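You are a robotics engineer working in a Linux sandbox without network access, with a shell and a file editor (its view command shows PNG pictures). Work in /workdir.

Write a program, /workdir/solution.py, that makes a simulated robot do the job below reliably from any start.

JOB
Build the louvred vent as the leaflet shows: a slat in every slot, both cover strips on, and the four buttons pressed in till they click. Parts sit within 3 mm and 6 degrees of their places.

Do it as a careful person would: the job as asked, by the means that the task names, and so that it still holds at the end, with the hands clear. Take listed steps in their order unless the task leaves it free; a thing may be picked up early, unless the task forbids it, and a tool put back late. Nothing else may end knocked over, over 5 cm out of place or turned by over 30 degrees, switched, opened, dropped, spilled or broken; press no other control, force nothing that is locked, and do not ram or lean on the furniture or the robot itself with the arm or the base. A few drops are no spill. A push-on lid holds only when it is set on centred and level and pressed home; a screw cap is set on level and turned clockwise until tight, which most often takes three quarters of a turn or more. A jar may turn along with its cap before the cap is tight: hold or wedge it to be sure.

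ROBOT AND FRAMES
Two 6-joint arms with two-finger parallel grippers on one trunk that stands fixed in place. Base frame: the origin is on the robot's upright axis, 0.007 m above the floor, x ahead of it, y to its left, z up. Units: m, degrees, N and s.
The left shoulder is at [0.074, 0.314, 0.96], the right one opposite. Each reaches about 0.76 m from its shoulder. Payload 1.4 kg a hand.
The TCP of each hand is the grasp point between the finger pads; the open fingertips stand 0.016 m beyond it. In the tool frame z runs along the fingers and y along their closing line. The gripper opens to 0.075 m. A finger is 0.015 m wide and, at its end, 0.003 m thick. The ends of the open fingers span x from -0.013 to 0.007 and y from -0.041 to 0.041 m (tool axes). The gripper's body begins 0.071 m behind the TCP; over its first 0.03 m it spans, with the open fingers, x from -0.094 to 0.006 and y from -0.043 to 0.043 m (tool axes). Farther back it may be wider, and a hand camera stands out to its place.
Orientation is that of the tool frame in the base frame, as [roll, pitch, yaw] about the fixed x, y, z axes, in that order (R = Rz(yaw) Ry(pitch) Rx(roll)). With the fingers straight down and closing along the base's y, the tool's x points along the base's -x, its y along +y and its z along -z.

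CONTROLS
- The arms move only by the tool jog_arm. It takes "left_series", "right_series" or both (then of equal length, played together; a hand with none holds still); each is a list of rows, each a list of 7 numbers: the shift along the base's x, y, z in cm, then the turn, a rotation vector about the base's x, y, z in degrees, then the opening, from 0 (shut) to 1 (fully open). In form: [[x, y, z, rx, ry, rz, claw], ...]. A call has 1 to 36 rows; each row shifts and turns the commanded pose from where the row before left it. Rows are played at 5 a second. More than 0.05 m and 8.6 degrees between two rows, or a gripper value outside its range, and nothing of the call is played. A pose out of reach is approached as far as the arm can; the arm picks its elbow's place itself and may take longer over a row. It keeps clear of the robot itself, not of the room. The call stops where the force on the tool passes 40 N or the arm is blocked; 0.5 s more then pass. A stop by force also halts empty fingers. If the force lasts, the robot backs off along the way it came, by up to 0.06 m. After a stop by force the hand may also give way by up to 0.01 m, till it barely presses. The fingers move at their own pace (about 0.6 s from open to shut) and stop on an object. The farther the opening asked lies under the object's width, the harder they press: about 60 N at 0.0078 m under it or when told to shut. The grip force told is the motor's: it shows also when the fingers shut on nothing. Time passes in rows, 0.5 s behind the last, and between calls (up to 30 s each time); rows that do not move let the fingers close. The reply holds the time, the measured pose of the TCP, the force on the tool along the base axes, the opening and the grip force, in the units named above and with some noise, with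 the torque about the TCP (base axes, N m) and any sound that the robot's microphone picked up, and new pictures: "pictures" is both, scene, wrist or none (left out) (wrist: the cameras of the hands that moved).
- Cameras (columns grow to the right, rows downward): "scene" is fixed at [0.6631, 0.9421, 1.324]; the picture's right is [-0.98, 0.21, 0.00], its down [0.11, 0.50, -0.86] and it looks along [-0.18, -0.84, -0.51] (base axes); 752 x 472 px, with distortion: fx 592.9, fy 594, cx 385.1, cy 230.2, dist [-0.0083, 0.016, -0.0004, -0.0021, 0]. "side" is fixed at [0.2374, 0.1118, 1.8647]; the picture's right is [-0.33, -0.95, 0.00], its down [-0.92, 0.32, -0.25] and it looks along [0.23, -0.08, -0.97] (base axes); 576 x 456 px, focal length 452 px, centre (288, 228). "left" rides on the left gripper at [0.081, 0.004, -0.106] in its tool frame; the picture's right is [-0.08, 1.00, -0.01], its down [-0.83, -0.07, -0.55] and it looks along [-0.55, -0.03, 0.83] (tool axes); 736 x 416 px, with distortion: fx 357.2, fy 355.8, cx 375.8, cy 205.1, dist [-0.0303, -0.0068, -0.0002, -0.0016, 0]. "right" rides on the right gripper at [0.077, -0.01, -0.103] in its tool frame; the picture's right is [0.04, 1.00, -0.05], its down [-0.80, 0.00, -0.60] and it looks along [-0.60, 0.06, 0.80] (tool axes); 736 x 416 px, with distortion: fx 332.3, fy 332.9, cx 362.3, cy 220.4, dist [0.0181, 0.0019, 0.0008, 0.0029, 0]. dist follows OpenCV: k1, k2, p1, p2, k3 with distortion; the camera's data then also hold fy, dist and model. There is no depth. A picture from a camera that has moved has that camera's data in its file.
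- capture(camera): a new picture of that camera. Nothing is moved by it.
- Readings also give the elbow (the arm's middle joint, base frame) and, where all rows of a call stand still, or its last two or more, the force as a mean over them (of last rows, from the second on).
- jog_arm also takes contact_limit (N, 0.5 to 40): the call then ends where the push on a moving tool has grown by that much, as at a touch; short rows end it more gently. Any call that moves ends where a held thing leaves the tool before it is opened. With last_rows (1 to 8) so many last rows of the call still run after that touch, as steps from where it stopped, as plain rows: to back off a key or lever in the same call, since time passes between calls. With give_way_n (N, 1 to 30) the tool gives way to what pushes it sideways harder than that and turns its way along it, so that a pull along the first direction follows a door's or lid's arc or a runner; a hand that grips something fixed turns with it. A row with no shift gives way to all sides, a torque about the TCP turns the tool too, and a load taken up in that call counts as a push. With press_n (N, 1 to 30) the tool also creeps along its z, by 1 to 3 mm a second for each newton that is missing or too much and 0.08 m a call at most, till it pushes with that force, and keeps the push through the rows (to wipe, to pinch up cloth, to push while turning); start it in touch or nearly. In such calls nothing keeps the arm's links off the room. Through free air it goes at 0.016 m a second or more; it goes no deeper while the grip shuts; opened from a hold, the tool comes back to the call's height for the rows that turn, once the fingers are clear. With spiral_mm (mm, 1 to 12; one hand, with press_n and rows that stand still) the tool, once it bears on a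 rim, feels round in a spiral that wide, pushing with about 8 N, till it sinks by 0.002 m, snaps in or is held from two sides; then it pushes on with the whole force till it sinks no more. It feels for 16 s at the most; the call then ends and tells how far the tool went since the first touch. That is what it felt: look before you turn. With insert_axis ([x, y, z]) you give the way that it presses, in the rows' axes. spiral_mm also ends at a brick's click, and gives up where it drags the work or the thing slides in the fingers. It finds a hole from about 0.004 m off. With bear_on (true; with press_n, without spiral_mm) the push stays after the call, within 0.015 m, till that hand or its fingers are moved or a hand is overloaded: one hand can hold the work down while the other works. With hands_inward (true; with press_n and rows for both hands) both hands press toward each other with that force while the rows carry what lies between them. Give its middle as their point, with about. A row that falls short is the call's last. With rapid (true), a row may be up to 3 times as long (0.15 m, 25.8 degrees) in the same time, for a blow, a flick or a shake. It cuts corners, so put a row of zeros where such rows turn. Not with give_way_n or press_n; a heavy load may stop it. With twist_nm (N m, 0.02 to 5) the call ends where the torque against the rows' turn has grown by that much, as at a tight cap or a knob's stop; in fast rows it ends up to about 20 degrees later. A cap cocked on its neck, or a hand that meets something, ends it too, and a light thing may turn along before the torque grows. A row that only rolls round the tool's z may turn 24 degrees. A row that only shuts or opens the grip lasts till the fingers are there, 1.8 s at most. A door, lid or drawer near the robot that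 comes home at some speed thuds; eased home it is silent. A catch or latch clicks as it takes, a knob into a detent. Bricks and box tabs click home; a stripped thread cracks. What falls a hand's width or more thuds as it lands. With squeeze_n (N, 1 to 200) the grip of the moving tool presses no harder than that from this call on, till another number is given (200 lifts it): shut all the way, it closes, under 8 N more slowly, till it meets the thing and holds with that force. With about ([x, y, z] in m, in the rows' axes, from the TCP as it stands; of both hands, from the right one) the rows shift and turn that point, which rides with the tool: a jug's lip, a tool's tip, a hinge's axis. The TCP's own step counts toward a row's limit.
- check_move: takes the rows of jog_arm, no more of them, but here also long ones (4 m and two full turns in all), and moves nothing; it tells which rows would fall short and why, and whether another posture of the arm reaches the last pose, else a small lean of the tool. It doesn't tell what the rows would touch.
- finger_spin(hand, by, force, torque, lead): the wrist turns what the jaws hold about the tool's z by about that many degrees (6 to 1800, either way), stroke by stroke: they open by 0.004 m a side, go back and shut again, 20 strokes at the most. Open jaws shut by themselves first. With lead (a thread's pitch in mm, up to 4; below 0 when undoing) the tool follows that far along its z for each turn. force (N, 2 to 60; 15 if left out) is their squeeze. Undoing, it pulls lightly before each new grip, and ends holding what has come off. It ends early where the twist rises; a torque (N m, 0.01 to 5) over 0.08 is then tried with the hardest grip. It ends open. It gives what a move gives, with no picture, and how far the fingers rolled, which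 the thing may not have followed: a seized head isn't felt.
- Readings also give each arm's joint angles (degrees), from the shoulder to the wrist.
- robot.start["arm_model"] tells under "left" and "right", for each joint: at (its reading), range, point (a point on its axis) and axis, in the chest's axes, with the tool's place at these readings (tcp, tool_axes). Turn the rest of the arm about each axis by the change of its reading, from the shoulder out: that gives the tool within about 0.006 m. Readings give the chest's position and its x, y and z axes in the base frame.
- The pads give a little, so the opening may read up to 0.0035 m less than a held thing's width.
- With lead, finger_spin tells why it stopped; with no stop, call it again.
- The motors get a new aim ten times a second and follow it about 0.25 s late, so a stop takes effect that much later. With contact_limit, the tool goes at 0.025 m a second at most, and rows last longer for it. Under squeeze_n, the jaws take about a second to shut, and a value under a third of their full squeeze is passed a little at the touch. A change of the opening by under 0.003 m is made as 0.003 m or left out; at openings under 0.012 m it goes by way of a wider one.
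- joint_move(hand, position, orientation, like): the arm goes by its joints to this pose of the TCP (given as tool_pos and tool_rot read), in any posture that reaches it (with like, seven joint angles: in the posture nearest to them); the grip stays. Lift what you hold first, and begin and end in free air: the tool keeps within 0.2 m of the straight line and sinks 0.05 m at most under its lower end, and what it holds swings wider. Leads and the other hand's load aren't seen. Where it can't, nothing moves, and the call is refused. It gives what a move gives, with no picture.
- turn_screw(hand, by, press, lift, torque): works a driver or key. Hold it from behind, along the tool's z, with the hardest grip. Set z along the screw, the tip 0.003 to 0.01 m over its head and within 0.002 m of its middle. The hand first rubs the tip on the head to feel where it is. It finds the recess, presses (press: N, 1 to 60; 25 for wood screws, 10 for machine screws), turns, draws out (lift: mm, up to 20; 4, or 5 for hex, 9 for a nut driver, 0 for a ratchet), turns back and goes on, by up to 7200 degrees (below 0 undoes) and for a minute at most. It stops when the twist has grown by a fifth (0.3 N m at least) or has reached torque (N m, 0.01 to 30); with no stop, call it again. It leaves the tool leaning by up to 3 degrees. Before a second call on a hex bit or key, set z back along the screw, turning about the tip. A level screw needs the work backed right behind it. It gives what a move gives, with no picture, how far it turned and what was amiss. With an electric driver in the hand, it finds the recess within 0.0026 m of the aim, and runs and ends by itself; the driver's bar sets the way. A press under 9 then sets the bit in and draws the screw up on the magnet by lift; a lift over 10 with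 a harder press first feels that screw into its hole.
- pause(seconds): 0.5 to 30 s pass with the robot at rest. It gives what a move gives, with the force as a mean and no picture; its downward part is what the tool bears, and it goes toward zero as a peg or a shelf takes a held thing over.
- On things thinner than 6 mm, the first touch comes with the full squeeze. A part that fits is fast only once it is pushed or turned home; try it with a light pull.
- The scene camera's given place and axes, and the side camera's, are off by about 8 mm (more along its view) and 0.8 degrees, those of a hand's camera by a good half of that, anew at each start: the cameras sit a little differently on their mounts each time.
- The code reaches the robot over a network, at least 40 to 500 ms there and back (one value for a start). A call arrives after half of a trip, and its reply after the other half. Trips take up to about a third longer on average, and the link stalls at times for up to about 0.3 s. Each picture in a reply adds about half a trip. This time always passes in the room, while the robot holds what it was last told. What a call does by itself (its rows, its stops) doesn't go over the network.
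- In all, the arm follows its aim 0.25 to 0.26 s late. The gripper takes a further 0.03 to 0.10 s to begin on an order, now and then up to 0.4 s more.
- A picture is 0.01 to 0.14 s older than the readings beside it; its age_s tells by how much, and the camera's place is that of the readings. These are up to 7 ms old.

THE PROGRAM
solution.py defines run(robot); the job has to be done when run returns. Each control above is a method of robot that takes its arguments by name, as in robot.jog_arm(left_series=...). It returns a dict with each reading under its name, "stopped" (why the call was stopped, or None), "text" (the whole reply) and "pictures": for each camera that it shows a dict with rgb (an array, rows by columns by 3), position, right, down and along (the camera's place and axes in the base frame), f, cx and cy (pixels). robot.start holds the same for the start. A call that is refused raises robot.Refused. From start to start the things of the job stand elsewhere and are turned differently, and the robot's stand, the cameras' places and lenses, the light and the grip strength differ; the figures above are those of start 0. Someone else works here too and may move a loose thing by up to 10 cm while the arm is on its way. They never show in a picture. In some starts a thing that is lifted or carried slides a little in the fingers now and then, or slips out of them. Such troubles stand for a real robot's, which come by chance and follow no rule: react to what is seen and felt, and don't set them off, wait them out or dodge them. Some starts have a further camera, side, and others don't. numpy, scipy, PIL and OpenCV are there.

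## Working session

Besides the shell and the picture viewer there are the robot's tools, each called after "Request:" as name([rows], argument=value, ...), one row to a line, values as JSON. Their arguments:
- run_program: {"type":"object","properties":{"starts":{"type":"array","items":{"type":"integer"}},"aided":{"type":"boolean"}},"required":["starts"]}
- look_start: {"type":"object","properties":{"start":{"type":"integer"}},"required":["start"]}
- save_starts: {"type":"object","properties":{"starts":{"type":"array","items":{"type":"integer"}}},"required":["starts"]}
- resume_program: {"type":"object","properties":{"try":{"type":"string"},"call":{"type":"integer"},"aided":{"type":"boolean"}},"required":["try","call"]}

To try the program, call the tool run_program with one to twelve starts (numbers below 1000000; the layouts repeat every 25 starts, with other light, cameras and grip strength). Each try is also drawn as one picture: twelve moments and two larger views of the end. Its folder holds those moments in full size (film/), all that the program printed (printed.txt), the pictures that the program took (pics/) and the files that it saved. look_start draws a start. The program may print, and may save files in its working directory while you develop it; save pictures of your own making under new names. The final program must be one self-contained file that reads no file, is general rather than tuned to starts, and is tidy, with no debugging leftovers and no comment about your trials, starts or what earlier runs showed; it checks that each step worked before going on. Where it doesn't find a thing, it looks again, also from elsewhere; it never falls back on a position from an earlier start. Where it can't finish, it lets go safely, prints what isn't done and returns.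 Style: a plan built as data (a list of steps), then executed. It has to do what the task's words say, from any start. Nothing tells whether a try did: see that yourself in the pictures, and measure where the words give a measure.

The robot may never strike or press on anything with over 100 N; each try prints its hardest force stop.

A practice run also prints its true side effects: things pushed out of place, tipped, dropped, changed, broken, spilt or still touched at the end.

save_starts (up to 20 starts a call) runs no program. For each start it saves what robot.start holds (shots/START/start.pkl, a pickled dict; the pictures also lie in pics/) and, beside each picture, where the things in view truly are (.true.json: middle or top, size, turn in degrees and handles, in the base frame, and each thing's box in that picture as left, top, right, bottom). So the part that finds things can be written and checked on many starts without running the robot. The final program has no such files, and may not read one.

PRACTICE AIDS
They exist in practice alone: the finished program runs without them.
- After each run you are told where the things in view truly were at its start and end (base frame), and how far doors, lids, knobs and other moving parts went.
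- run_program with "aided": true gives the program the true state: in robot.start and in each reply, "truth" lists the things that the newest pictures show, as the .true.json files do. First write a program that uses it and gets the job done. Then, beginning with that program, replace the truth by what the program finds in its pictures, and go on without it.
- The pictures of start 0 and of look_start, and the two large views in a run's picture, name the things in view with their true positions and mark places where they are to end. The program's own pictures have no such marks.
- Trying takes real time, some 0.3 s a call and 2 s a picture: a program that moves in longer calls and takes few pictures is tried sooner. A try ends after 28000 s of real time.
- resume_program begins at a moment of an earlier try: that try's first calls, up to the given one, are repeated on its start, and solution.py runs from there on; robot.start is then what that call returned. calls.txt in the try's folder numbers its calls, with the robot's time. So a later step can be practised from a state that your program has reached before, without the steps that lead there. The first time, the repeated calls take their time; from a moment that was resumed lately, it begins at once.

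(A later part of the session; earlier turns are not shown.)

```bash
cd /workdir && cat dev/src/h_take.py dev/src/i_slats.py
```

```text
# ---------------------------------------------------------------- finding, taking and pressing parts

FREE_SPOTS = np.array([(-10, -205, 8), (-10, -270, 8)] + [(-135, y, 0) for y in range(-300, 301, 100)]) * MM


def sweep(cell, spot):
    """Views of a spot's surroundings from several sides, by the hand on that side."""
    hand = cell.left if spot[1] > 0.05 else cell.right
    marks = np.array(spot) + [(x, y, 0) for x in (-0.1, 0, 0.1) for y in (-0.05, 0.05)]
    cell.park(cell.other(hand))
    views = []
    for yaw, pitch, distance in ((0, 0, 0.3), (75, 10, 0.28), (-50, 10, 0.28)):
        cell.watch(hand, marks, yaw, pitch, distance)
        views.append(cell.look(hand))
        views[-1].covariance = spread(0.5, 0.1)
    return views


def recognise(cell, part, views):
    """Searches the views for a part; on success its place is known again."""
    found, last = [], part.place
    free = [(0.0, seat) for seat in part.kind.seats if not cell.filled(seat)]
    for score, place in guess_places(views, cell.bodies(), part.kind) + free[:1]:
        part.place, part.covariance = place, spread(6, 4)
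        count, share = best_fit(views, cell.bodies() + [part], (20, 10, 5, 3), 3, plenty=0.6).support(part)
        found.append((share * min(1, count / 60) + 0.05 * score, part.place))
        if found[-1][0] > 0.68:
            break
    merit, place = max(found, key=lambda entry: entry[0])
    part.known, part.covariance = merit > 0.45, None
    part.place = place if part.known else last


def find_lost(cell):
    """Looks for all parts whose places are unknown: where they were last, then all over the board."""
    lost, views = [part for part in cell.parts if not part.known], []
    if not lost:
        return
    last = np.clip(lost[0].place[:3, 3], (-0.08, -0.33, 0.02), (0.06, 0.33, 0.02))
    for spot in (last, (0, 0, 0.03), (-0.03, -0.24, 0.01), (-0.03, 0.24, 0.01), (-0.1, -0.1, 0), (-0.1, 0.1, 0)):
        views += sweep(cell, spot)
        for part in lost:
            if not part.known:
                recognise(cell, part, views)
        if all(part.known for part in lost):
            return
    raise Setback(f"a {next(part for part in lost if not part.known).kind.name} is not to be seen")


def next_loose(cell, kind, seat):
    """The part of this kind to fit next: the loose one nearest to the seat."""
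    for hand in cell.hands:
        if hand.part and hand.part.kind is kind:
            return hand.part
    find_lost(cell)
    loose = [part for part in cell.parts if part.kind is kind and part.seat is None]
    return min(loose, key=lambda part: np.linalg.norm((part.place - seat)[:3, 3]))


def take(cell, hand, part, grasp, gap, doubt, out=Z):
    """Looks at a part from close by, grips it and draws it out along one of its own axes."""
    if cell.crowded(hand, part.place @ grasp, 0.12):
        cell.park(cell.other(hand))
    expected = part.place
    cell.travel(hand, expected @ pose(out * 0.045) @ grasp, gap)
    part.known = cell.sight([hand], part, doubt)
    if not part.known or part.kind.apart(part.place, expected) > 0.012:
        raise Setback(f"a {part.kind.name} is not where it was")
    tool, way = part.place @ grasp, part.place[:3, :3] @ out
    try:
        cell.lead(hand, pose(way * 0.025) @ tool, tool, pace=0.3)
        cell.settle(hand, tool, 1.6 * MM, tries=4)
        cell.grip(hand, part)
    finally:
        cell.shift(hand, way * 0.022, way * 0.022, Z * 0.01)


def put_down(cell, hand):
    """Lets go of the held part low over the board, where there is room and it falls the least."""
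    part, choices = hand.part, []
    cell.park(cell.other(hand))
    obstacles = cell.obstacles(hand)
    for spot, yaw, pitch in itertools.product(FREE_SPOTS, range(-30, 121, 30), range(-10, 60, 5)):
        turn = pointing(-yaw * hand.side, pitch) @ hand.grip[:3, :3]
        height = 0.001 - (part.shape.feelers @ turn[2]).min()
        choices.append((height, pose(spot + Z * height, turn) @ inv(hand.grip)))
    for _, tool in sorted(choices, key=lambda entry: entry[0]):
        if clearance(cell.moving(hand, tool, hand.width + 0.012), obstacles) > -0.001 and cell.reaches(hand, tool):
            break
    else:
        raise Setback(f"there is no place to put the {part.kind.name} down")
    cell.travel(hand, pose(Z * 0.03) @ tool)
    cell.lead(hand, tool)
    part.known = False
    cell.release(hand, 0.012)
    cell.shift(hand, Z * 0.02, Z * 0.04)


def check_seat(cell, hands, part, seat, doubt):
    """Looks for a part that was let go: in its seat, and where it was left."""
    left, part.place = part.place, seat
    if not cell.sight(hands, part, doubt, left):
        part.known = False
        raise Setback(f"the {part.kind.name} is not in its place")


def press_on(cell, point, forces):
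    """Pushes straight down on a point with shut fingertips, harder and harder, until something clicks."""
    for pitch, hand in itertools.product(range(10, 50, 4), cell.hands):
        reach = point - cell.shoulder(hand)
        turn = pointing(np.arctan2(reach[1], reach[0]) / DEG, pitch)
        tool = pose(point - turn @ FINGERTIP * MM, turn)
        if cell.reaches(hand, tool, pose(Z * 0.03) @ tool):
            break
    else:
        raise Setback("no hand reaches the place to press on")
    cell.park(cell.other(hand))
    cell.travel(hand, pose(Z * 0.03) @ tool, gap=0.0)
    cell.look(hand)
    try:
        cell.lead(hand, pose(Z * 0.003) @ tool)
        cell.settle(hand, pose(Z * 0.003) @ tool, 0.9 * MM, [FINGERTIP * MM], (1, 1, 0.4))
        clicked = push_down(cell, hand, tool, FINGERTIP * MM, forces)
    finally:
        cell.shift(hand, Z * 0.04)
    cell.set_gap(hand, 0.04)
    return hand, clicked


def push_down(cell, hand, tool, point, forces):
    """Pushes down with one force after another until a click is heard, then eases off."""
    heard = cell.clicks
    for force in forces:
        cell.lead(hand, (tool, -Z * force, point), pace=0.3, rest=3)
        if cell.clicks > heard:
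            break
    cell.lead(hand, tool, pace=0.4)
    return cell.clicks > heard


# ---------------------------------------------------------------- slats
# A slat's own axes: x along it, y through its faces, z toward the edge by which it is held.

SLAT_CORNERS = np.array([(x, 0, z) for x in (-1, 1) for z in (-1, 1)]) * SLAT_SIZE / 2 * MM


def edge_grasp(lean, along, depth=16):
    """The tool's pose on a slat held by its faces at a long edge, leaning along it."""
    turn = pointing(0, lean)
    return pose((np.array([along, 0, SLAT_SIZE[2] / 2 - depth]) - turn @ FINGERTIP) * MM, turn)


def width_grasp(lean, along):
    """The tool's pose on a slat that lies flat and is held across its width."""
    turn = rot(-X * np.pi / 2) @ pointing(0, lean)
    return pose((np.array([along, -SLAT_SIZE[1] / 2, 0]) - turn @ FINGERTIP) * MM, turn)


def fetch_slat(cell, slat):
    """Lifts a slat: by its edge where it stands or leans, else across its width."""
    grasps = [(edge_grasp(lean, along, depth), 0.024, Z)
              for depth in (16, 10) for along in (-20, -45, 15) for lean in (22, 28, 34, 41, 12, 0)]
    grasps += [(width_grasp(lean, along), 0.056, Y) for along in (32, -48) for lean in (20, 28, 36, 44, 10, 0)]
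    for (grasp, gap, out), hand, turn in itertools.product(grasps, cell.hands, HALF_TURNS):
        place = slat.place @ turn
        tool, hover = place @ grasp, place @ pose(out * 0.045) @ grasp
        if (place[:3, :3] @ out)[2] > 0.45 and cell.reaches(hand, tool, hover) and cell.has_room(tool, gap, slat):
            slat.place = place
            return take(cell, hand, slat, grasp, gap, spread(1.5, 1), out)
    raise Setback("no hand can take the slat as it lies")


def slat_stage(slot, far_up, along, off_wall, tilt):
    """A slat's pose with its far lower corner so far (mm) from its home, and its near end raised by tilt."""
    corner = SLAT_CORNERS[2]
    return slot @ pose(corner + np.array([along, off_wall, far_up]) * MM, rot(Y * tilt * DEG)) @ pose(-corner)


def slat_heights(place, slot):
    """How far (mm) a slat's near and far end are up the slot from their homes."""
    ends = carry(inv(slot) @ place, SLAT_CORNERS[[0, 2]] * X)
    return ends[ends[:, 0].argsort(), 2] / MM


def fits_slot(cell, grasp, slot, margin):
    """Whether the right hand can insert a slat that it holds so."""
    tip = carry(grasp, FINGERTIP * MM)
    tools = [slat_stage(slot, *stage) @ grasp for stage in ((54, 0, 7, 3), (18, 0, 0, 0))]
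    return (abs(grasp[1, 1]) > 0.9 and grasp[2, 2] < 0 and abs(tip[0]) < 0.045 and tip[2] > -0.004
            and cell.reaches(cell.right, *tools, margin=margin))


def can_share(giver, grasp, room):
    return clearance(gripper(grasp, 0.03), gripper(inv(giver.grip), giver.gap)) > room


def overlooking(taker, place, grasp):
    """The pose from which the taker sees the upper face of a slat that is held out to it."""
    return place @ pose(rotation=rot(X * taker.side * 35 * DEG)) @ pose(Z * 0.075) @ grasp


def plan_meeting(cell, giver, slot):
    """The taker's grasp, the slat's place in the air, and the half turn from the giver's axes to the taker's."""
    taker = cell.other(giver)
    middle = carry(inv(cell.calibration.jig), (0.53, 0.02, 0.75)) * [1, 1, 0] + Z * 0.18
    for along, margin, lean in itertools.product((-8, -25, 10, -38), (20, 12, 5), (22, 27, 32, 37, 42)):
        grasp = edge_grasp(lean, along)
        if taker is cell.right and not fits_slot(cell, grasp, slot, margin * DEG):
            continue
        turns = [turn for turn in HALF_TURNS if can_share(giver, turn @ grasp, 0.003)]
        for ahead, yaw, roll, turn in itertools.product((0, 0.05), (0, 20, -20), (90, 65, 115), turns):
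            place = pose(middle + (X + Z) * ahead, rot(Z * yaw * DEG) @ rot(-X * taker.side * roll * DEG))
            held = place @ turn @ inv(giver.grip)
            way_in = overlooking(taker, place, grasp), place @ pose(Z * 0.04) @ grasp, place @ grasp
            if (cell.reaches(giver, held) and cell.reaches(taker, *way_in)
                    and clearance(gripper(held, FULL_GAP) + gripper(way_in[2], FULL_GAP),
                                  cell.bodies([giver.part])) > 0.02):
                return grasp, place, turn
    raise Setback("the hands cannot pass the slat")


def hand_over(cell, giver, slot):
    """The other hand takes the slat in the air, by a long edge."""
    taker, slat = cell.other(giver), giver.part
    grasp, meeting, turn = plan_meeting(cell, giver, slot)
    giver.grip, slat.place = giver.grip @ turn, slat.place @ turn
    waiting = overlooking(taker, meeting, grasp)
    if cell.crowded(taker, waiting, 0.07):
        cell.park(giver)
    cell.travel(taker, waiting, gap=0.06)
    cell.travel(giver, meeting @ inv(giver.grip))
    cell.sight_held(giver)
    tool, way = slat.place @ grasp, slat.place[:3, 2]
    if not (can_share(giver, grasp, 0.0) and cell.reaches(taker, tool, margin=0.0)):
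        raise Setback("the slat has slid in the fingers")
    taker.claw = 0.03 / FULL_GAP
    try:
        cell.lead(taker, pose(way * 0.04) @ tool, pose(way * 0.02) @ tool, tool, pace=0.35)
        cell.settle(taker, tool, 1.5 * MM, tries=3)
        cell.grip(taker, slat)
    except Setback:
        cell.shift(taker, way * 0.04)
        raise
    cell.release(giver, 0.025)
    out = -cell.tool(giver)[:3, 2]
    out = unit(out - slat.place[:3, 0] * (out @ slat.place[:3, 0]))
    cell.shift(giver, out * 0.035, (Y * giver.side + Z * 0.4) * 0.06, pace=0.6)


def insert_slat(cell, slot):
    """Dips the far corner into its slot, slides it against the slot's end, then swings the near end in."""
    hand, slat = cell.right, cell.right.part
    stop = 30 if slot is SLOT_PLACES[0] else 18     # at the first slot the end rail is in the fingers' way

    def stage(far_up, along, off_wall, tilt, push=(0, 0, 0)):
        place = slat_stage(slot, far_up, along, off_wall, tilt)
        return place @ inv(hand.grip), slot[:3, :3] @ push, carry(hand.grip, SLAT_CORNERS[2])

    cell.travel(hand, stage(62, -2.3, 14, 3)[0])
    marks = np.r_[carry(slat.place, SLAT_CORNERS), carry(slot, SLAT_CORNERS[[1, 3]]) + (0, 0.025, 0.006)]
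    cell.watch(cell.left, marks, 70, 18, 0.22)
    cell.sight_held(hand)
    if not fits_slot(cell, inv(hand.grip), slot, 0.0):
        raise Setback("the slat has slid in the fingers")
    try:
        hover = stage(50.5, -2.3, 5.2, 3)
        cell.lead(hand, hover)
        cell.settle(hand, hover[0], 1.1 * MM, carry(hand.grip, SLAT_CORNERS[[0, 2]]), (1, 0.7, 0.5))
        cell.lead(hand, stage(43, -2.3, -0.6, 3), stage(41, 1.5, -0.8, 3, (1.2, 0, 0)),
                  stage(35, 1.0, -0.8, 1.5, (1.2, 0, 0)), stage(stop, 0.5, -0.3, 0.3), pace=0.08)
        for sway in (1, -1, 1, -1, None):
            cell.sight_held(hand)
            heights = slat_heights(slat.place, slot)
            astray = np.abs(carry(inv(slot) @ slat.place, SLAT_CORNERS[[0, 2]])[:, 1]).max() > 6 * MM
            if heights.max() < stop + 4.5 and not astray:
                break
            if astray or sway is None:
                raise Setback("the slat did not enter its slot")
            shove = stage(heights[1] - 2, 0, 0, 0, (1.5 * sway, 0.5 * sway, -1.5))
            cell.lead(hand, shove, stage(stop, 0, 0, 0), pace=0.08)
        cell.relax(hand)
        cell.release(hand, 0.008)
    finally:
        way_out = np.clip(52 - slat_heights(slat.place, slot).min(), 5, 40) if hand.part else 25
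        cell.shift(hand, -SLOT_DOWN * way_out * MM, Z * (0.02 if hand.part else 0.05))


def fit_slat(cell, slot):
    slat = next_loose(cell, SLATS, slot)
    hands, doubt = cell.hands, spread(np.array([0.5, 0.4, 6]), np.array([0.7, 1, 0.2]), slot[:3, :3])
    if cell.holder() or SLATS.apart(slat.place, slot) > 12 * MM:
        if not cell.holder():
            fetch_slat(cell, slat)
        if cell.right.part and not fits_slot(cell, inv(cell.right.grip), slot, 0.0):
            hand_over(cell, cell.right, slot)
        if cell.left.part:
            hand_over(cell, cell.left, slot)
        insert_slat(cell, slot)
    else:
        ends = carry(slat.place, [(x, 0, 0.02 * np.sign(slat.place[2, 2])) for x in (-0.04, 0.04)])
        hands = [press_on(cell, ends[ends[:, 2].argmax()], (2, 5))[0]]
    check_seat(cell, hands, slat, slot, doubt)
    if slat_heights(slat.place, slot).max() > 1.8 or SLATS.apart(slat.place, slot) > 5 * MM:
        raise Setback("the slat is not home")
    slat.seat = slat.place = slot
```

```bash
cd /workdir && cat dev/src/j_strips.py dev/src/k_buttons.py dev/src/z_plan.py; cat dev/hook.py; cat dev/log.sh; cat dev/lib.py
```

```text
# ---------------------------------------------------------------- cover strips
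# A strip's own axes: x across it, y along it, z up through its holes.

PIN_HOLES = np.array([(0, y, -STRIP_SIZE[2] / 2) for y in (-PIN_Y, PIN_Y)]) * MM
STRIP_GAP = 0.043
SHORT_OF_PINS = 2.0


def flat_grasp(lean, along):
    """The tool's pose on a strip held across its width, leaning along it."""
    turn = pointing(90, lean)
    return pose((np.array([0, along, -STRIP_SIZE[2] / 2]) - turn @ FINGERTIP) * MM, turn)


def strip_stage(seat, tilt, up, ahead=0.0):
    """A strip's pose with its holes so far (mm) over the frame and its far edge raised by tilt."""
    pivot = Z * STRIP_SIZE[2] / 2 * MM
    return pose(seat[:3, 3] - pivot + np.array([ahead, 0, up]) * MM, rot(-Y * tilt * DEG) @ seat[:3, :3]) @ pose(pivot)


def lowest_stage(tilt):
    """How high the holes still are (mm) when the lower edge of a tilted strip meets the frame."""
    return STRIP_SIZE[0] / 2 * np.sin(tilt * DEG) + 0.5


def laying(cell, hand, strip, grasp, seat, margin):
    """The least tilt, and the seat's way round, with which the hand can lay a strip held so; or None."""
    for tilt, turned in itertools.product((8, 12, 16, 20, 24, 28, 32, 36), (seat, seat @ HALF_TURNS[3])):
        tools = [strip_stage(turned, tilt, up) @ grasp for up in (lowest_stage(tilt), 26)]
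        if cell.reaches(hand, *tools, margin=margin) and cell.has_room(tools[0], 0.038, strip):
            return tilt, turned


def taking(cell, hand, strip, grasp):
    """The strip's place, turned so that the hand can take it with this grasp; or None."""
    for place in (strip.place @ turn for turn in HALF_TURNS):
        tool = place @ grasp
        if place[2, 2] > 0.5 and cell.reaches(hand, tool, pose(Z * 0.045) @ tool) and cell.has_room(tool, STRIP_GAP, strip):
            return place


def fetch_strip(cell, strip, seat):
    """Lifts a strip with the hand and the grasp that can lay it flattest."""
    choices = []
    for hand, along, lean in itertools.product(cell.hands, (-35, -65, -90, -110), (20, 27, 33, 39)):
        grasp = flat_grasp(lean, along)
        place = taking(cell, hand, strip, grasp)
        way = None if place is None else laying(cell, hand, strip, grasp, seat, 5 * DEG)
        if way:
            choices.append((way[0] - 0.12 * along + 0.05 * lean, hand, grasp, place))
    if not choices:
        raise Setback("no hand can bring the strip to its place")
    _, hand, grasp, strip.place = min(choices, key=lambda entry: entry[0])
    take(cell, hand, strip, grasp, STRIP_GAP, spread(1.5, 0.7))


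def pin_offsets(place, seat):
    """Where (mm) the mouths of a strip's two pin holes are from the feet of their pins."""
    mouths = carry(place, PIN_HOLES * [1, np.sign(place[1, 1]), np.sign(place[2, 2])])
    return (mouths - carry(seat, PIN_HOLES)) / MM


def lay_strip(cell, hand, seat):
    """Sets the tilted strip down a little short of its place and slides it on till its holes catch on the pins."""
    strip, other = hand.part, cell.other(hand)

    def stage(up, ahead=0.0, push=(0, 0, 0)):
        return strip_stage(turned, tilt, up, ahead) @ inv(hand.grip), np.array(push), hand.grip[:3, 3]

    def way():
        found = (laying(cell, hand, strip, inv(hand.grip), seat, 3 * DEG)
                 or laying(cell, hand, strip, inv(hand.grip), seat, 0.5 * DEG))
        if not found:
            put_down(cell, hand)
            raise Setback("the strip has slid in the fingers")
        return found

    cell.park(other)
    tilt, turned = way()
    cell.travel(hand, stage(24)[0])
    marks = carry(seat, [(0, y * other.side, z) for y in (0.02, 0.055, 0.09, 0.13) for z in (0.006, 0.03)])
    cell.watch(other, marks, 45, 15, 0.2)
    for _ in range(4):
        cell.sight_held(hand)
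        tilt, turned = way()
        low, hover = lowest_stage(tilt), stage(14, -SHORT_OF_PINS)
        cell.lead(hand, hover)
        cell.settle(hand, hover[0], 1.0 * MM, carry(hand.grip, PIN_HOLES), (0.7, 1, 0.3))
        try:
            cell.lead(hand, stage(9, -SHORT_OF_PINS), stage(8, -SHORT_OF_PINS, (0, 0, -1.5)),
                      stage(low, 0, (2.5, 0, -1.5)), stage(low, 0, (0.7, 0, -2)), pace=0.08, rest=2)
            cell.sight_held(hand)
            offsets = pin_offsets(strip.place, seat)
            if np.linalg.norm(offsets[:, :2], axis=1).max() < 1.5 and offsets[:, 2].max() < max(low + 1.2, 7.5):
                cell.lead(hand, (cell.tool(hand), (0.3, 0, -0.3), hand.grip[:3, 3]), pace=0.3)
                return cell.release(hand, 0.01)
        finally:
            cell.shift(hand, Z * 0.015, Z * (0.003 if hand.part else 0.03))
    raise Setback("the strip did not go over its pins")


def fit_strip(cell, seat):
    strip, hands = next_loose(cell, STRIPS, seat), cell.hands
    offsets = pin_offsets(strip.place, seat)
    if cell.holder() or np.linalg.norm(offsets[:, :2], axis=1).max() > 2 or offsets[:, 2].max() > 9:
        if not cell.holder():
            fetch_strip(cell, strip, seat)
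        lay_strip(cell, cell.holder(), seat)
    else:
        hands = [press_on(cell, carry(seat, PIN_HOLES[offsets[:, 2].argmax()] * (1, 0.6, -1)), (3, 6))[0]]
    check_seat(cell, hands, strip, seat, spread(1.0, np.array([0.5, 3, 0.5])))
    if np.linalg.norm(pin_offsets(strip.place, seat), axis=1).max() > 1.8 or abs(strip.place[2, 0]) > 6 * DEG:
        raise Setback("the strip is not home")
    strip.seat = strip.place = seat


# ---------------------------------------------------------------- buttons
# A button's own axes: z up along its stem, from the underside of its head.

GRIPPED_PUSHES = (3, 8, 12, 16)     # beyond these the pads slide on the head
FINGERTIP_PUSHES = (3, 9, 15, 19, 23, 26, 29)
BUTTON_GAP = 0.03
BUTTON_DOUBT = spread(np.array([0.3, 0.3, 2.5]), 0.1)


def head_grasp(pitch):
    """The tool's pose on a button's head, the fingertips just clear of what the head rests on."""
    turn = pointing(0, pitch)
    return pose((np.array([-1.5, 0, 2.5]) - turn @ FINGERTIP) * MM, turn)


def facing(cell, hand, button, place, grasp, margin):
    """A button's place, turned about its stem so that the hand can hold it there; None if it can't."""
    reach = place[:3, 3] - cell.shoulder(hand)
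    heading = np.arctan2(reach[1], reach[0]) - np.arctan2(place[1, 0], place[0, 0])
    for turn in (0, -12, 12, -25, 25, -40, 40):
        turned = place @ pose(rotation=rot(Z * (heading + turn * DEG)))
        tool = turned @ grasp
        if cell.reaches(hand, tool, pose(Z * 0.03) @ tool, margin=margin) and cell.has_room(tool, BUTTON_GAP, button):
            return turned


def fetch_button(cell, button, hole, margins=(22, 14, 8, 4)):
    """Lifts a button with the steepest grasp in which one hand also reaches the hole; False if none does."""
    for margin, pitch, hand in itertools.product(margins, (12, 18, 24, 29, 33, 37, 40, 43, 46, 48), cell.hands):
        grasp = head_grasp(pitch)
        if facing(cell, hand, button, hole, grasp, margin * DEG) is not None:
            place = facing(cell, hand, button, button.place, grasp, 4 * DEG)
            if place is not None:
                button.place = place
                take(cell, hand, button, grasp, BUTTON_GAP, spread(0.4, 1))
                return True
    return False


def set_button(cell, hand, hole, pushes):
    """Lowers the held button into a hole, pushes on it and lets go; tells whether it clicked.

    If its stem lands on the rim, it is lifted and aimed anew.
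    """
    button = hand.part

    def stage(up, push=0.0):
        return pose(Z * up * MM) @ turned @ inv(hand.grip), -Z * push, hand.grip[:3, 3]

    def way():
        found = facing(cell, hand, button, hole, inv(hand.grip), 0.0)
        if found is None:
            raise Setback("the button has slid in the fingers")
        return found

    turned = way()
    cell.park(cell.other(hand))
    cell.travel(hand, stage(30)[0])
    cell.watch(cell.other(hand), hole[:3, 3] + np.outer((0.003, 0.012, 0.022), Z), 60, 20, 0.2)
    for _ in range(5):
        cell.sight_held(hand)
        turned = way()
        hover = stage(BUTTON_STEM + 3)
        cell.lead(hand, hover)
        cell.settle(hand, hover[0], 1.0 * MM, carry(hand.grip, [-Z * BUTTON_STEM * MM]), (1, 1, 0.4))
        try:
            cell.lead(hand, stage(16), stage(12, 1.5), pace=0.08, rest=2)
            if button.place[2, 3] - hole[2, 3] > 15 * MM:
                continue
            clicked = push_down(cell, hand, stage(1)[0], hand.grip[:3, 3], pushes)
            cell.relax(hand)
            cell.release(hand, 0.012)
        finally:
            rise = hole[2, 3] + 0.03 - button.place[2, 3] if hand.part else 0.045
            cell.shift(hand, Z * rise / 2, Z * rise / 2)
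        check_seat(cell, cell.hands, button, hole, BUTTON_DOUBT)
        return clicked
    raise Setback("the button did not enter its hole")


def fit_button(cell, seat):
    button = next_loose(cell, BUTTONS, seat)
    held, clicked = cell.holder(), False
    if held or np.linalg.norm((button.place - seat)[:2, 3]) > 2 * MM or BUTTONS.apart(button.place, seat) > 12 * MM:
        if not held and not fetch_button(cell, button, seat, (22, 14)):
            relay = next(hole for hole in BUTTON_PLACES[2:] if not cell.filled(hole))
            if not fetch_button(cell, button, relay):
                raise Setback("no hand can take the button as it lies")
            set_button(cell, cell.holder(), relay, [0])
            if not fetch_button(cell, button, seat):
                raise Setback("no hand can bring the button to its place")
        clicked = set_button(cell, cell.holder(), seat, GRIPPED_PUSHES)
    if not clicked:
        hand, clicked = press_on(cell, seat[:3, 3] + Z * (BUTTON_TOP + 2) * MM, FINGERTIP_PUSHES)
        check_seat(cell, [hand], button, seat, BUTTON_DOUBT)
    if not clicked:
        raise Setback("the button did not click")
    button.seat = button.place = seat


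# ---------------------------------------------------------------- the plan

def clear_hands(cell):
    if cell.holder():
        put_down(cell, cell.holder())
    for hand in cell.hands:
        cell.park(hand)


Step = collections.namedtuple("Step", "name action seat")

PLAN = [
    Step("find the jig", survey, None),
    Step("find the strips", find_lost, None),
    *(Step(f"slat {k}", fit_slat, seat) for k, seat in enumerate(SLOT_PLACES, 1)),
    *(Step(f"cover strip {k}", fit_strip, seat) for k, seat in enumerate(STRIP_PLACES, 1)),
    *(Step(f"button {k}", fit_button, seat) for k, seat in enumerate(BUTTON_PLACES, 1)),
    Step("clear the hands", clear_hands, None),
]
TRIES = 4


def carry_out(cell, plan):
    """Works on the first step that isn't done, again and again; gives the steps that are left."""
    done, tries = set(), collections.Counter()
    while True:
        left = [step for step in plan if not (step.name in done if step.seat is None else cell.filled(step.seat))]
        if not left or tries[left[0].name] == TRIES:
            return left
        name, action, seat = left[0]
        tries[name] += 1
        try:
            action(cell) if seat is None else action(cell, seat)
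            done.add(name)
        except (Setback, cell.robot.Refused) as trouble:
            print(f"{name}: {trouble}")


def run(robot):
    cell = Cell(robot)
    left = carry_out(cell, PLAN[:-1]) + carry_out(cell, PLAN[-1:])
    print("Not done: " + ", ".join(step.name for step in left) if left else "The vent is built.")

# ======== DEV HOOK ========
import pickle,os,sys,time,traceback,copy
np.set_printoptions(suppress=True,linewidth=200,precision=2)
def show(t): return np.r_[t[:3]*1000,t[3:]/DEG].round(2)
DEV=dict(n=0,calls=0,t=0,truth=None,log=open('dev.txt','w'))
def dlog(*a): print('[%d %.0fs]'%(DEV['calls'],DEV['t']),*a,file=DEV['log'],flush=True)
def draw(view,bodies,scale=1.0,gamma=.75):
    im=cv2.resize((255*np.clip(view.image/230,0,1)**gamma).astype('u1'),None,fx=scale,fy=scale,interpolation=cv2.INTER_CUBIC)
    e=Edges(view,bodies,3)
    if e.count:
        w=e.compare(bodies,1.0)[0]
        for p,x,o in zip(e.pixels,w,e.owner):
            cv2.circle(im,tuple(np.rint(((p+.5)*scale-.5)*8).astype(int)),6,((0,255,0) if o<2 else (0,255,255)) if x>.4 else (255,0,255),-1,cv2.LINE_AA,3)
    return im
class Spy:
    def __init__(s,r): s.r=r;s.start=r.start;s.Refused=r.Refused
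    def __getattr__(s,k):
        f=getattr(s.r,k)
        def g(**a):
            try: r=f(**a)
            except s.Refused as e: dlog('REFUSED',k,e);raise
            DEV['calls']+=1;DEV['t']=r.get('time_s',DEV['t'])
            if r.get('truth'): DEV['truth']=r['truth']
            extra=[l for l in r['text'].split('\n') if not l.startswith(('left_','right_','chest','time','left joints','right joints','truth'))]
            if extra and k!='capture': dlog(k,extra)
            return r
        return g
def seat_index(p): return None if p.seat is None else [i for i,x in enumerate(p.kind.seats) if x is p.seat][0]
def state_of(cell):
    return dict(hands=[{k:(cell.parts.index(v) if k=='part' and v else v.__dict__ if k=='palette' else v) for k,v in h.__dict__.items()} for h in cell.hands],
      cal={k:v for k,v in cell.calibration.__dict__.items() if k not in('hands','sightings')},
      sight=[(cell.hands.index(s[0]),)+s[1:] for s in cell.calibration.sightings],
      parts=[{k:(seat_index(p) if k=='seat' else v) for k,v in p.__dict__.items() if k not in('shape','kind')} for p in cell.parts],
      fixtures=[b.place for b in cell.fixtures],
      rest={k:v for k,v in cell.__dict__.items() if k not in('robot','hands','left','right','calibration','fixtures','parts')},calls=DEV['calls'])
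def restore(cell,s):
    s=copy.deepcopy(s)
    for h,d in zip(cell.hands,s['hands']):
        pal=d.get('palette');h.__dict__.update({k:v for k,v in d.items() if k!='palette'});h.palette.__dict__.update(pal or {});h.part=None if d['part'] is None else cell.parts[d['part']]
    cell.calibration.__dict__.update(s['cal']);cell.calibration.sightings=[(cell.hands[x[0]],)+x[1:] for x in s['sight']]
    for p,d in zip(cell.parts,s['parts']): p.__dict__.update(d);p.seat=None if d.get('seat') is None else p.kind.seats[d['seat']]
    for b,pl in zip(cell.fixtures,s.get('fixtures',[])): b.place=pl
    cell.__dict__.update(s['rest'])
_measure=None
_view,_learn,_sight=Cell.view,Cell.learn,Cell.sight
def view_(self,hand):
    DEV['state']=pickle.dumps(state_of(self));return _view(self,hand)
def sight_(self,hands,part,doubt,*guesses):
    DEV['sight']=(part,part.place,doubt,guesses)
    try: return _sight(self,hands,part,doubt,*guesses)
    finally: DEV['sight']=None
def learn_(self,fit):
    os.makedirs('o',exist_ok=True);views=fit.views
    part,b,doubt,guesses=DEV.get('sight') or (None,None,None,())
    DEV['n']+=1;n=DEV['n']
    if SAVE: pickle.dump(dict(state=pickle.loads(DEV['state']),views=[dict(hand=v.hand.name,picture=dict(v.picture,rgb=cv2.imencode('.png',v.picture['rgb'])[1])) for v in views],doubts={self.parts.index(part):doubt} if part else {},guesses=guesses),open('o/%03d.pkl'%n,'wb'))
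    for v,c0 in zip(views,fit.priors):
        c,s=fit.support(None,v);dlog(' look',n,v.hand.name,c,round(s,2),show(offset(v.place,c0)))
        cv2.imwrite('o/%03d%s.jpg'%(n,v.hand.name[0]),draw(v,fit.bodies)[...,::-1],[1,88])
    if part and part in fit.free: dlog('   ',part.kind.name,[(fit.support(part,v)[0],round(float(fit.support(part,v)[1]),2)) for v in views],'moved',show(offset(inv(b)@part.place,np.eye(4))),'sd',show(np.sqrt(np.diag(fit.uncertainty(part))))[:3])
    if part and part.kind is STRIPS and abs(part.place[1,3])<.03: dlog('    pins',pin_offsets(part.place,STRIP_PLACES[int(part.place[0,3]<0)]).ravel().round(1),'tilt',round(np.degrees(np.arcsin(abs(part.place[2,0]))),1))
    _learn(self,fit);compare_truth(self)
Cell.view,Cell.learn,Cell.sight=view_,learn_,sight_
def true_jig(tr):
    sl=[t for t in tr if 'slat' in t['name']];bt=[t for t in tr if 'button' in t['name']]
    if len(sl)<7 or len(bt)<4: return None
    a=np.mean([t['centre'] for t in sl],0);b=np.mean([t['centre'] for t in bt],0)
    yaw=np.arctan2(-(a-b)[0],(a-b)[1])-np.arctan2(-10,630.5)
    return pose(a-rot(Z*yaw)@[0,.2782,.0268],rot(Z*yaw))
def compare_truth(cell):
    tr=DEV['truth'];DEV['truth']=None
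    if not tr: return
    if DEV.get('J') is None: DEV['J']=true_jig(cell.robot.start.get('truth') or [])
    if DEV['J'] is None and not any(p.seat is not None for p in cell.parts): DEV['J']=true_jig(tr)
    if DEV['J'] is None: return
    J=inv(DEV['J']);told=DEV.setdefault('told',set())
    for t in tr:
        kind=[k for k in('slat','strip','button') if k in t['name']]
        if 'frame' in t['name']: c=carry(J,t['centre'])-[0,0,.0245];d=[np.linalg.norm(c)*3];kind=['frame']
        elif not kind: continue
        else: c=carry(J,t['centre']);d=[np.linalg.norm(carry(p.place,[0,0,-.0035 if kind[0]=='button' else 0])-c) for p in cell.parts if p.kind.name==kind[0] and p.known]
        key=(kind[0],*t['centre'])
        if d and min(d)>.006 and key not in told: told.add(key);dlog('    TRUTH',kind[0],(c*1000).round(),'yaw',t.get('yaw'),'tilt',t.get('tilt'),'off',round(min(d)*1000))
_vinit=View.__init__
def vinit(self,picture,*a,**k): _vinit(self,picture,*a,**k);self.picture=picture
View.__init__=vinit
_lead=Cell.lead
def lead(self,hand,*stages,**k):
    q0=hand.joints;r=_lead(self,hand,*stages,**k);g=stages[-1][0] if isinstance(stages[-1],tuple) else stages[-1]
    pickle.dump(dict(h=hand.name,by=sys._getframe(1).f_code.co_name,q0=q0,q=hand.joints,aim=hand.aim,goal=self.joints_for(hand,g,hand.joints),n=len(stages),part=hand.part and hand.part.kind.name,t=DEV['t']),open('leads.pkl','ab'))
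    dlog(' lead',hand.name[0],sys._getframe(1).f_code.co_name,'err',show(offset(self.tool(hand),g)).round(1),'gap',round(hand.gap*1000,1));return r
Cell.lead=lead
_grip=Cell.grip
def grip_(self,hand,part,*a,**k):
    r=_grip(self,hand,part,*a,**k);dlog(' grip',hand.name,r,round(hand.gap*1000,1));return r
Cell.grip=grip_
SAVE=True
def run(robot):
    cfg=eval(open('/workdir/dev/cfg.txt').read());robot=Spy(robot);plan=list(PLAN);t0=time.process_time()
    if 'arm_model' not in robot.start or cfg.get('resume'):
        now=robot.start;robot.start=pickle.load(open(cfg['resume']+'/start.pkl','rb'))
        cell=Cell(robot);s=pickle.load(open(cfg['resume']+'/'+cfg.get('ck','cp%d'%cfg['step'])+'.pkl','rb'));restore(cell,s);DEV['calls']=s['calls']
        cell.take_in(now);first=cfg['step']
    else: cell=Cell(robot);first=0
    pickle.dump(robot.start,open('start.pkl','wb'))
    if cfg.get('extra'): exec(open('/workdir/dev/'+cfg['extra']).read(),globals());plan=list(PLAN)
    def wrap(i,step):
        def f(cell,*a):
            if not os.path.exists('cp%d.pkl'%i): pickle.dump(state_of(cell),open('cp%d.pkl'%i,'wb'))
            DEV['k']=DEV.get('k',0)+1;pickle.dump(state_of(cell),open('ck%d.pkl'%DEV['k'],'wb'))
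            dlog('STEP',i,step.name,'ck',DEV['k'])
            try: return step.action(cell,*a)
            except Exception as e: dlog('TROUBLE',repr(e));raise
        return step._replace(action=f)
    plan=[wrap(i,x) for i,x in enumerate(plan)]
    plan=[x for i,x in enumerate(plan) if i<cfg.get('until',99) and (i>=first or x.seat is not None and not cfg.get('skip'))]
    try: left=carry_out(cell,plan[:-1])+carry_out(cell,plan[-1:]) if plan[-1].name=='clear the hands' else carry_out(cell,plan);print('LEFT',[x.name for x in left]);dlog('LEFT',[x.name for x in left])
    finally:
        pickle.dump(state_of(cell),open('cp_end.pkl','wb'));dlog('END cpu',time.process_time()-t0)
#!/bin/bash
# log.sh run from to : part of dev.txt
sed -n "/$2/,/${3:-END}/p" /workdir/runs/$1/dev.txt | grep -v "${4:-zzzz}" | sed 's/  */ /g; s/\[ /[/g; s/ \]/]/g' | cut -c1-150
import sys,pickle,glob,json,time,os
sys.path.insert(0,'/workdir/dev')
import build
open('/tmp/sol_%d.py'%os.getpid(),'w').write(build.text())
exec(compile(build.text(),'/tmp/sol_%d.py'%os.getpid(),'exec'))
from mont import mont
from PIL import Image
np.set_printoptions(suppress=True,linewidth=200,precision=2)
def tool_of(r,h): return pose(r[h+'_tool_pos'],Rotation.from_euler('xyz',r[h+'_tool_rot'],degrees=True).as_matrix())
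def show(t): return np.r_[t[:3]*1000,t[3:]/DEG].round(2)
def draw(view,bodies,scale=1.5,screens=True,dots=True,gamma=.75):
    im=cv2.resize((255*np.clip(view.image/230,0,1)**gamma).astype('u1'),None,fx=scale,fy=scale,interpolation=cv2.INTER_CUBIC)
    if screens and view.screens:
        g=np.stack(np.meshgrid(np.arange(0,view.size[0],5),np.arange(0,view.size[1],5)),-1).reshape(-1,2)
        m=view.trace([],view.rays(g))[1]
        for p in g[m==ROBOT]: im[int(p[1]*scale),int(p[0]*scale)]=(0,200,255)
    e=Edges(view,bodies,3)
    if e.count and dots:
        w=e.compare(bodies,1.0)[0]
        for p,x in zip(e.pixels,w):
            cv2.circle(im,tuple(np.rint(((p+.5)*scale-.5)*8).astype(int)),7,(0,255,0) if x>.4 else (255,0,255),-1,cv2.LINE_AA,3)
    return im
def things_of(st):
    tr=[t for f in sorted(glob.glob(f'/workdir/shots/{st}/pics/*.true.json')) for t in json.load(open(f))['things']]
    return list({(t['name'],tuple(t['centre'])):t for t in tr}.values())
def jig_from(tr):
    sl=[t for t in tr if 'slat' in t['name']];bt=[t for t in tr if 'button' in t['name']]
    if len(sl)<7 or len(bt)<4: return None
    a=np.mean([t['centre'] for t in sl],0);b=np.mean([t['centre'] for t in bt],0)
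    yaw=np.arctan2(-(a-b)[0],(a-b)[1])-np.arctan2(-10,630.5)
    return pose(a-rot(Z*yaw)@[0,.2782,.0268],rot(Z*yaw))
_h=open('/workdir/dev/hook.py').read()
import copy
exec(_h[_h.index('def seat_index'):_h.index('_measure=')])
class FakeRobot:
    class Refused(Exception): pass
    def __init__(s,start): s.start=start
_cells={}
def cell_at(run,name):
    """cell restored from a checkpoint ('cp8') or a look ('o/013'); returns cell, views, doubts"""
    if run not in _cells: _cells[run]=Cell(FakeRobot(pickle.load(open(f'/workdir/runs/{run}/start.pkl','rb'))))
    cell=_cells[run];d=pickle.load(open(f'/workdir/runs/{run}/{name}.pkl','rb'))
    restore(cell,d.get('state',d));views=[]
    for v in d.get('views',[]):
        if v['picture']['rgb'].ndim<3: v['picture']['rgb']=cv2.imdecode(v['picture']['rgb'],1)
        cell.robot.capture=lambda camera:dict(pictures={camera:v['picture']})
        views.append(cell.view(getattr(cell,v['hand'])))
    return cell,views,{cell.parts[i]:c for i,c in d.get('doubts',{}).items()}
def records(path):
    f=open(path,'rb');out=[]
    while True:
        try: out.append(pickle.load(f))
        except EOFError: return out
def upgrade(run,name):
    """old-format state (runs <= 018): rebuild the calibration from /tmp/wide_*.pkl"""
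    cell=Cell(FakeRobot(pickle.load(open(f'/workdir/runs/{run}/start.pkl','rb'))));d=pickle.load(open(f'/workdir/runs/{run}/{name}.pkl','rb'));s=d.get('state',d)
    for o in pickle.load(open(f'/tmp/wide_{run}.pkl','rb')):
        if o['s']>.57: h=getattr(cell,o['h']);h.joints,h.play=o['q'],o['play'];cell.calibration.add(h,o['seen'],o['cov'])
    for h,x in zip(cell.hands,s['hands']): x['errors']=h.errors;x['told']=h.forward(x['aim']);x['adrift']=True
    s['cal']={k:v for k,v in cell.calibration.__dict__.items() if k not in('hands','sightings')};s['sight']=[(cell.hands.index(x[0]),)+x[1:] for x in cell.calibration.sightings]
    pickle.dump(d,open(f'/workdir/runs/{run}/{name}.pkl','wb'))
```

```bash
cd /workdir && ls runs | tail -12; grep -n "TROUBLE\|STEP 1[1-5]\|out of reach\|REFUSED" runs/021_start8/dev.txt | cut -c1-330; tail -5 runs/021_start8/dev.txt | cut -c1-200
```

```text
020_start0
020_start1
020_start3
020_start4
021_start0
021_start2
021_start3
021_start4
021_start5
021_start6
021_start7
021_start8
233:[286 658s] STEP 11 button 1 ck 12
239:[295 689s] jog_arm ['left hand out of reach, approached as far as the arm can: row 16 (row 16: the arm would meet the other arm; short by 0.006 m and 0.0 degrees)']
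240:[296 690s] TROUBLE Setback('the left hand was stopped: None')
241:[296 690s] STEP 11 button 1 ck 13
242:[296 690s] TROUBLE Setback('the button has slid in the fingers')
243:[296 690s] STEP 11 button 1 ck 14
244:[296 690s] TROUBLE Setback('the button has slid in the fingers')
245:[296 690s] STEP 11 button 1 ck 15
246:[296 690s] TROUBLE Setback('the button has slid in the fingers')
247:[296 690s] STEP 15 clear the hands ck 16
248:[300 703s] TROUBLE Setback('the right hand was held up')
249:[300 703s] STEP 15 clear the hands ck 17
250:[302 705s] TROUBLE Setback('the right hand was held up')
251:[302 705s] STEP 15 clear the hands ck 18
252:[304 708s] TROUBLE Setback('the right hand was held up')
253:[304 708s] STEP 15 clear the hands ck 19
[304 708s] TROUBLE Setback('the right hand was held up')
[304 708s] STEP 15 clear the hands ck 19
[306 711s]  lead r put_down err [-1.1 -0.  -0.2 -0.1 -0.4 -0. ] gap 14.4
[309 720s] LEFT ['button 1', 'button 2', 'button 3', 'button 4']
[309 720s] END cpu 93.739369654
```

```bash
cd /workdir && cat dev/t_sight.py dev/dry.py dev/ed.py; python3 - <<'E'
import pickle,pprint
s=pickle.load(open('/workdir/shots/0/start.pkl','rb'))
pprint.pprint(s['arm_model'],width=200,compact=True)
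E
```

```text
# replay sights offline: python3 dev/t_sight.py run [n...]
exec(open('/workdir/dev/lib.py').read())
def replay(run,n,twist=None,doubt=None):
    cell,_,doubts=cell_at(run,'o/%03d'%n)
    if not doubts: return
    d=pickle.load(open(f'/workdir/runs/{run}/o/%03d.pkl'%n,'rb'));pics={v['hand']:dict(v['picture'],rgb=cv2.imdecode(v['picture']['rgb'],1)) for v in d['views']}
    cell.robot.capture=lambda camera:dict(pictures={camera:pics[camera]})
    (part,dd),=doubts.items();h=[h for h in cell.hands if h.part is part]
    if h: t=cell.tool(h[0]);lv=swing(part.place[:3,3]-carry(t,Z*.008),t[:3,:3]);dd=lv@SLIDE@lv.T
    if twist is not None: part.place=twist(cell,part,h)
    b=part.place;box={}
    cell.learn=lambda fit:box.update(fit=fit,place=part.place,sup=[(fit.support(part,v)[0],round(float(fit.support(part,v)[1]),2)) for v in fit.views])
    t=time.time();ok=cell.sight([getattr(cell,x) for x in pics],part,dd if doubt is None else doubt,*d['guesses']);del cell.learn
    return dict(cell=cell,part=part,ok=ok,held=bool(h),before=b,t=time.time()-t,guesses=d['guesses'],**box)
if __name__=='__main__':
    run=sys.argv[1]
    for n in [int(x) for x in sys.argv[2:]] or [int(f[-7:-4]) for f in sorted(glob.glob(f'/workdir/runs/{run}/o/*.pkl'))]:
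        r=replay(run,n)
        if r: print(n,r['part'].kind.name,'held' if r['held'] else 'seat' if r['guesses'] else 'pick',r['ok'],r['sup'],show(offset(inv(r['before'])@r['place'],np.eye(4))).round(1),'%.1fs'%r['t'])
# kinematic dry run: python3 dev/dry.py first last
exec(open('/workdir/dev/lib.py').read())
class Bot(FakeRobot): pass
_mounts={}
class Dry(Cell):
    def __init__(s,st,seed=0,verbose=False):
        S=pickle.load(open(f'/workdir/shots/{st}/start.pkl','rb'));s.rng=rng=np.random.default_rng(seed*100+st)
        Hand.find_mount=lambda self,picture:inv(self.reading)@camera_pose(picture)
        Cell.__init__(s,Bot(S));tr=things_of(st);J=jig_from(tr);s.verbose=verbose
        s.calibration.jig=pose(rng.normal(0,.006,3))@J;s.calibration.sightings=[(h,) for h in s.hands]
        for h in s.hands: h.errors=rng.multivariate_normal(h.usual,np.linalg.inv(h.firmness));h.adrift=False
        s.truth={}
        for p,t in zip(s.parts[7:9],[t for t in tr if 'strip' in t['name']]):
            s.truth[p]=inv(J)@pose(t['centre'],rot(Z*(t['yaw']-90)*DEG));s.truth[p][2,3]=.0127
        s.time=0;s.worst=(1,'');s.notes=[]
    def send(s,hand,rows):
        t=hand.forward(hand.last if hasattr(hand,'last') else hand.joints);q=hand.joints;by=sys._getframe(1).f_code.co_name
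        s.time+=len(rows)*.2+.8
        for r in rows:
            assert np.linalg.norm(r[:3])<5 and np.linalg.norm(r[3:6])<8.6 and 0<=r[6]<=1,r
        if by=='travel':
            obst=s.obstacles(hand)
            for i,r in enumerate(rows):
                t=nudge(t,np.array(r[:6])*np.repeat([.01,DEG],3));q=hand.solve(t,q,(-9,9))[0]
                if i%2==0:
                    c=clearance(s.moving(hand,s.calibration.tool(hand,q)),obst)
                    if c<s.worst[0]: s.worst=(c,s.where+' '+sys._getframe(2).f_code.co_name)
        hand.last=hand.aim;hand.joints=getattr(s,'goal',None) if by=='lead' else hand.aim.copy()
        hand.reading=hand.forward(hand.joints)
        if not hand.part: hand.gap=hand.claw*FULL_GAP
        else: hand.part.place=s.tool(hand)@hand.grip
    def lead(s,hand,*stages,**k):
        q=hand.joints
        for g in stages:
            g=g[0] if isinstance(g,tuple) else g;q,miss=s.calibration.joints_for(hand,g,.5*DEG,q)
            if miss>5e-4: s.notes.append('%s %s miss %.1f'%(s.where,sys._getframe(1).f_code.co_name,miss*1000))
        s.goal=q;Cell.lead(s,hand,*stages,**k)
        if isinstance(stages[-1],tuple) and stages[-1][1][2]<-7: s.clicks+=1
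    def anchor(s,hand): pass
    def grip(s,hand,part):
        grip=inv(s.tool(hand))@part.place;hand.gap=hand.width=part.kind.size[np.abs(grip[1,:3]).argmax()];hand.claw=0.
        hand.part,hand.grip=part,between_pads(nudge(grip,s.rng.normal(0,1,6)*[.0015,0,.0015,0,.02,0]));return True
    def look(s,hand): return type('V',(),{})()
    def sight(s,hands,part,doubt,*g): return True
def recognise(cell,part,views): part.place=cell.truth[part];part.known=True
def dry_run(cell,plan=None):
    def wrap(st):
        def f(cell,*a): cell.where=st.name;return st.action(cell,*a)
        return st._replace(action=f)
    return carry_out(cell,[wrap(x) for x in plan or PLAN])
_lay=laying
def laying(cell,hand,strip,grasp,seat,margin):
    r=_lay(cell,hand,strip,grasp,seat,margin)
    if r and hand.part and seat[0,3]>0: cell.tilt=(hand.name[0],r[0],round(grasp[1,3]*1000),round(np.degrees(np.arcsin(grasp[1,2]))))
    return r
if __name__=='__main__':
    for st in range(int(sys.argv[1]),int(sys.argv[2])+1):
        t0=time.time();c=Dry(st,int(sys.argv[3]) if len(sys.argv)>3 else 0);left=dry_run(c)
        print(st,'LEFT' if left else 'ok',[x.name for x in left][:1],'sim %.0f cpu %.0f'%(c.time,time.time()-t0),'worst %.0f %s'%(c.worst[0]*1000,c.worst[1]),getattr(c,'tilt',None),c.notes[:3],flush=True)
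def sub(p,a,b,n=1):
    p='/workdir/dev/'+p if not p.startswith('/') else p
    s=open(p).read();assert a in s,(p,a);assert n==0 or s.count(a)==n,(p,s.count(a));open(p,'w').write(s.replace(a,b))
{'left': {'at': [-45.02, 4.37, 0.0, 101.45, 74.03, 91.16, -44.87],
          'axis': [[0.0, 0.0, -1.0], [-0.7073, 0.7069, 0.0], [0.0, 0.0, 0.0], [-0.7073, 0.7069, 0.0], [-0.7073, 0.7069, 0.0], [0.7069, 0.7073, 0.0026], [0.0125, -0.0162, 0.9998]],
          'point': [[0.06, 0.3, -0.0409], [0.0742, 0.3141, 0.0], [0.0742, 0.3141, 0.0], [0.0884, 0.3284, 0.2632], [0.2666, 0.5067, 0.2542], [0.2946, 0.5348, 0.1803], [0.2663, 0.5074, 0.1449]],
          'range': [[-148.0, 173.0], [-88.0, 118.0], [0.0, 0.0], [2.0, 175.0], [-88.0, 88.0], [2.0, 178.0], [-118.0, 118.0]],
          'slides': [False, False, False, False, False, False, False],
          'tcp': [0.2206, 0.5094, 0.0144],
          'tool_axes': [[-0.9999, -0.0026, 0.0124], [-0.0024, 0.9999, 0.0162], [-0.0125, 0.0162, -0.9998]]},
 'right': {'at': [-22.16, 5.68, 0.0, 100.29, 74.45, 90.62, -22.21],
           'axis': [[0.0, 0.0, 1.0], [0.3772, 0.9261, 0.0], [0.0, 0.0, 0.0], [0.3772, 0.9261, 0.0], [0.3772, 0.9261, 0.0], [-0.9261, 0.3772, 0.0074], [-0.0109, -0.0072, -0.9999]],
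           'point': [[0.06, -0.3, -0.0409], [0.0785, -0.3075, 0.0], [0.0785, -0.3075, 0.0], [0.1027, -0.3174, 0.2627], [0.3362, -0.4125, 0.253], [0.3722, -0.4272, 0.1787], [0.3353, -0.4125, 0.1437]],
           'range': [[-148.0, 173.0], [-88.0, 118.0], [0.0, 0.0], [2.0, 175.0], [-88.0, 88.0], [2.0, 178.0], [-118.0, 118.0]],
           'slides': [False, False, False, False, False, False, False],
           'tcp': [0.2898, -0.4135, 0.0132],
           'tool_axes': [[-0.9999, -0.0008, 0.0109], [-0.0009, 1.0, -0.0072], [-0.0109, -0.0072, -0.9999]]}}
```

```bash
cd /workdir && ls runs/021_start8 runs/021_start8/film; sed -n '293,310p' runs/021_start8/calls.txt | cut -c1-220
```

```text
runs/021_start8:
calls.txt
ck1.pkl
ck10.pkl
ck11.pkl
ck12.pkl
ck13.pkl
ck14.pkl
ck15.pkl
ck16.pkl
ck17.pkl
ck18.pkl
ck19.pkl
ck2.pkl
ck3.pkl
ck4.pkl
ck5.pkl
ck6.pkl
ck7.pkl
ck8.pkl
ck9.pkl
cp0.pkl
cp1.pkl
cp10.pkl
cp11.pkl
cp15.pkl
cp2.pkl
cp3.pkl
cp4.pkl
cp5.pkl
cp6.pkl
cp7.pkl
cp8.pkl
cp9.pkl
cp_end.pkl
dev.txt
film
film.png
leads.pkl
o
pics
printed.txt
solution.py
start.pkl

runs/021_start8/film:
00_0s.png
01_26s.png
02_53s.png
03_90s.png
04_119s.png
05_155s.png
06_206s.png
07_265s.png
08_330s.png
09_464s.png
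10_581s.png
11_720s.png
293 678.8 s jog_arm
294 684.0 s jog_arm
295 689.2 s jog_arm
296 690.4 s pause
297 695.5 s jog_arm
298 696.5 s joint_move
299 701.9 s jog_arm
300 703.0 s jog_arm
301 704.2 s jog_arm
302 705.4 s jog_arm
303 706.6 s jog_arm
304 707.8 s jog_arm
305 709.0 s jog_arm
306 711.4 s jog_arm
307 712.7 s jog_arm
308 714.9 s jog_arm
309 719.7 s jog_arm
```

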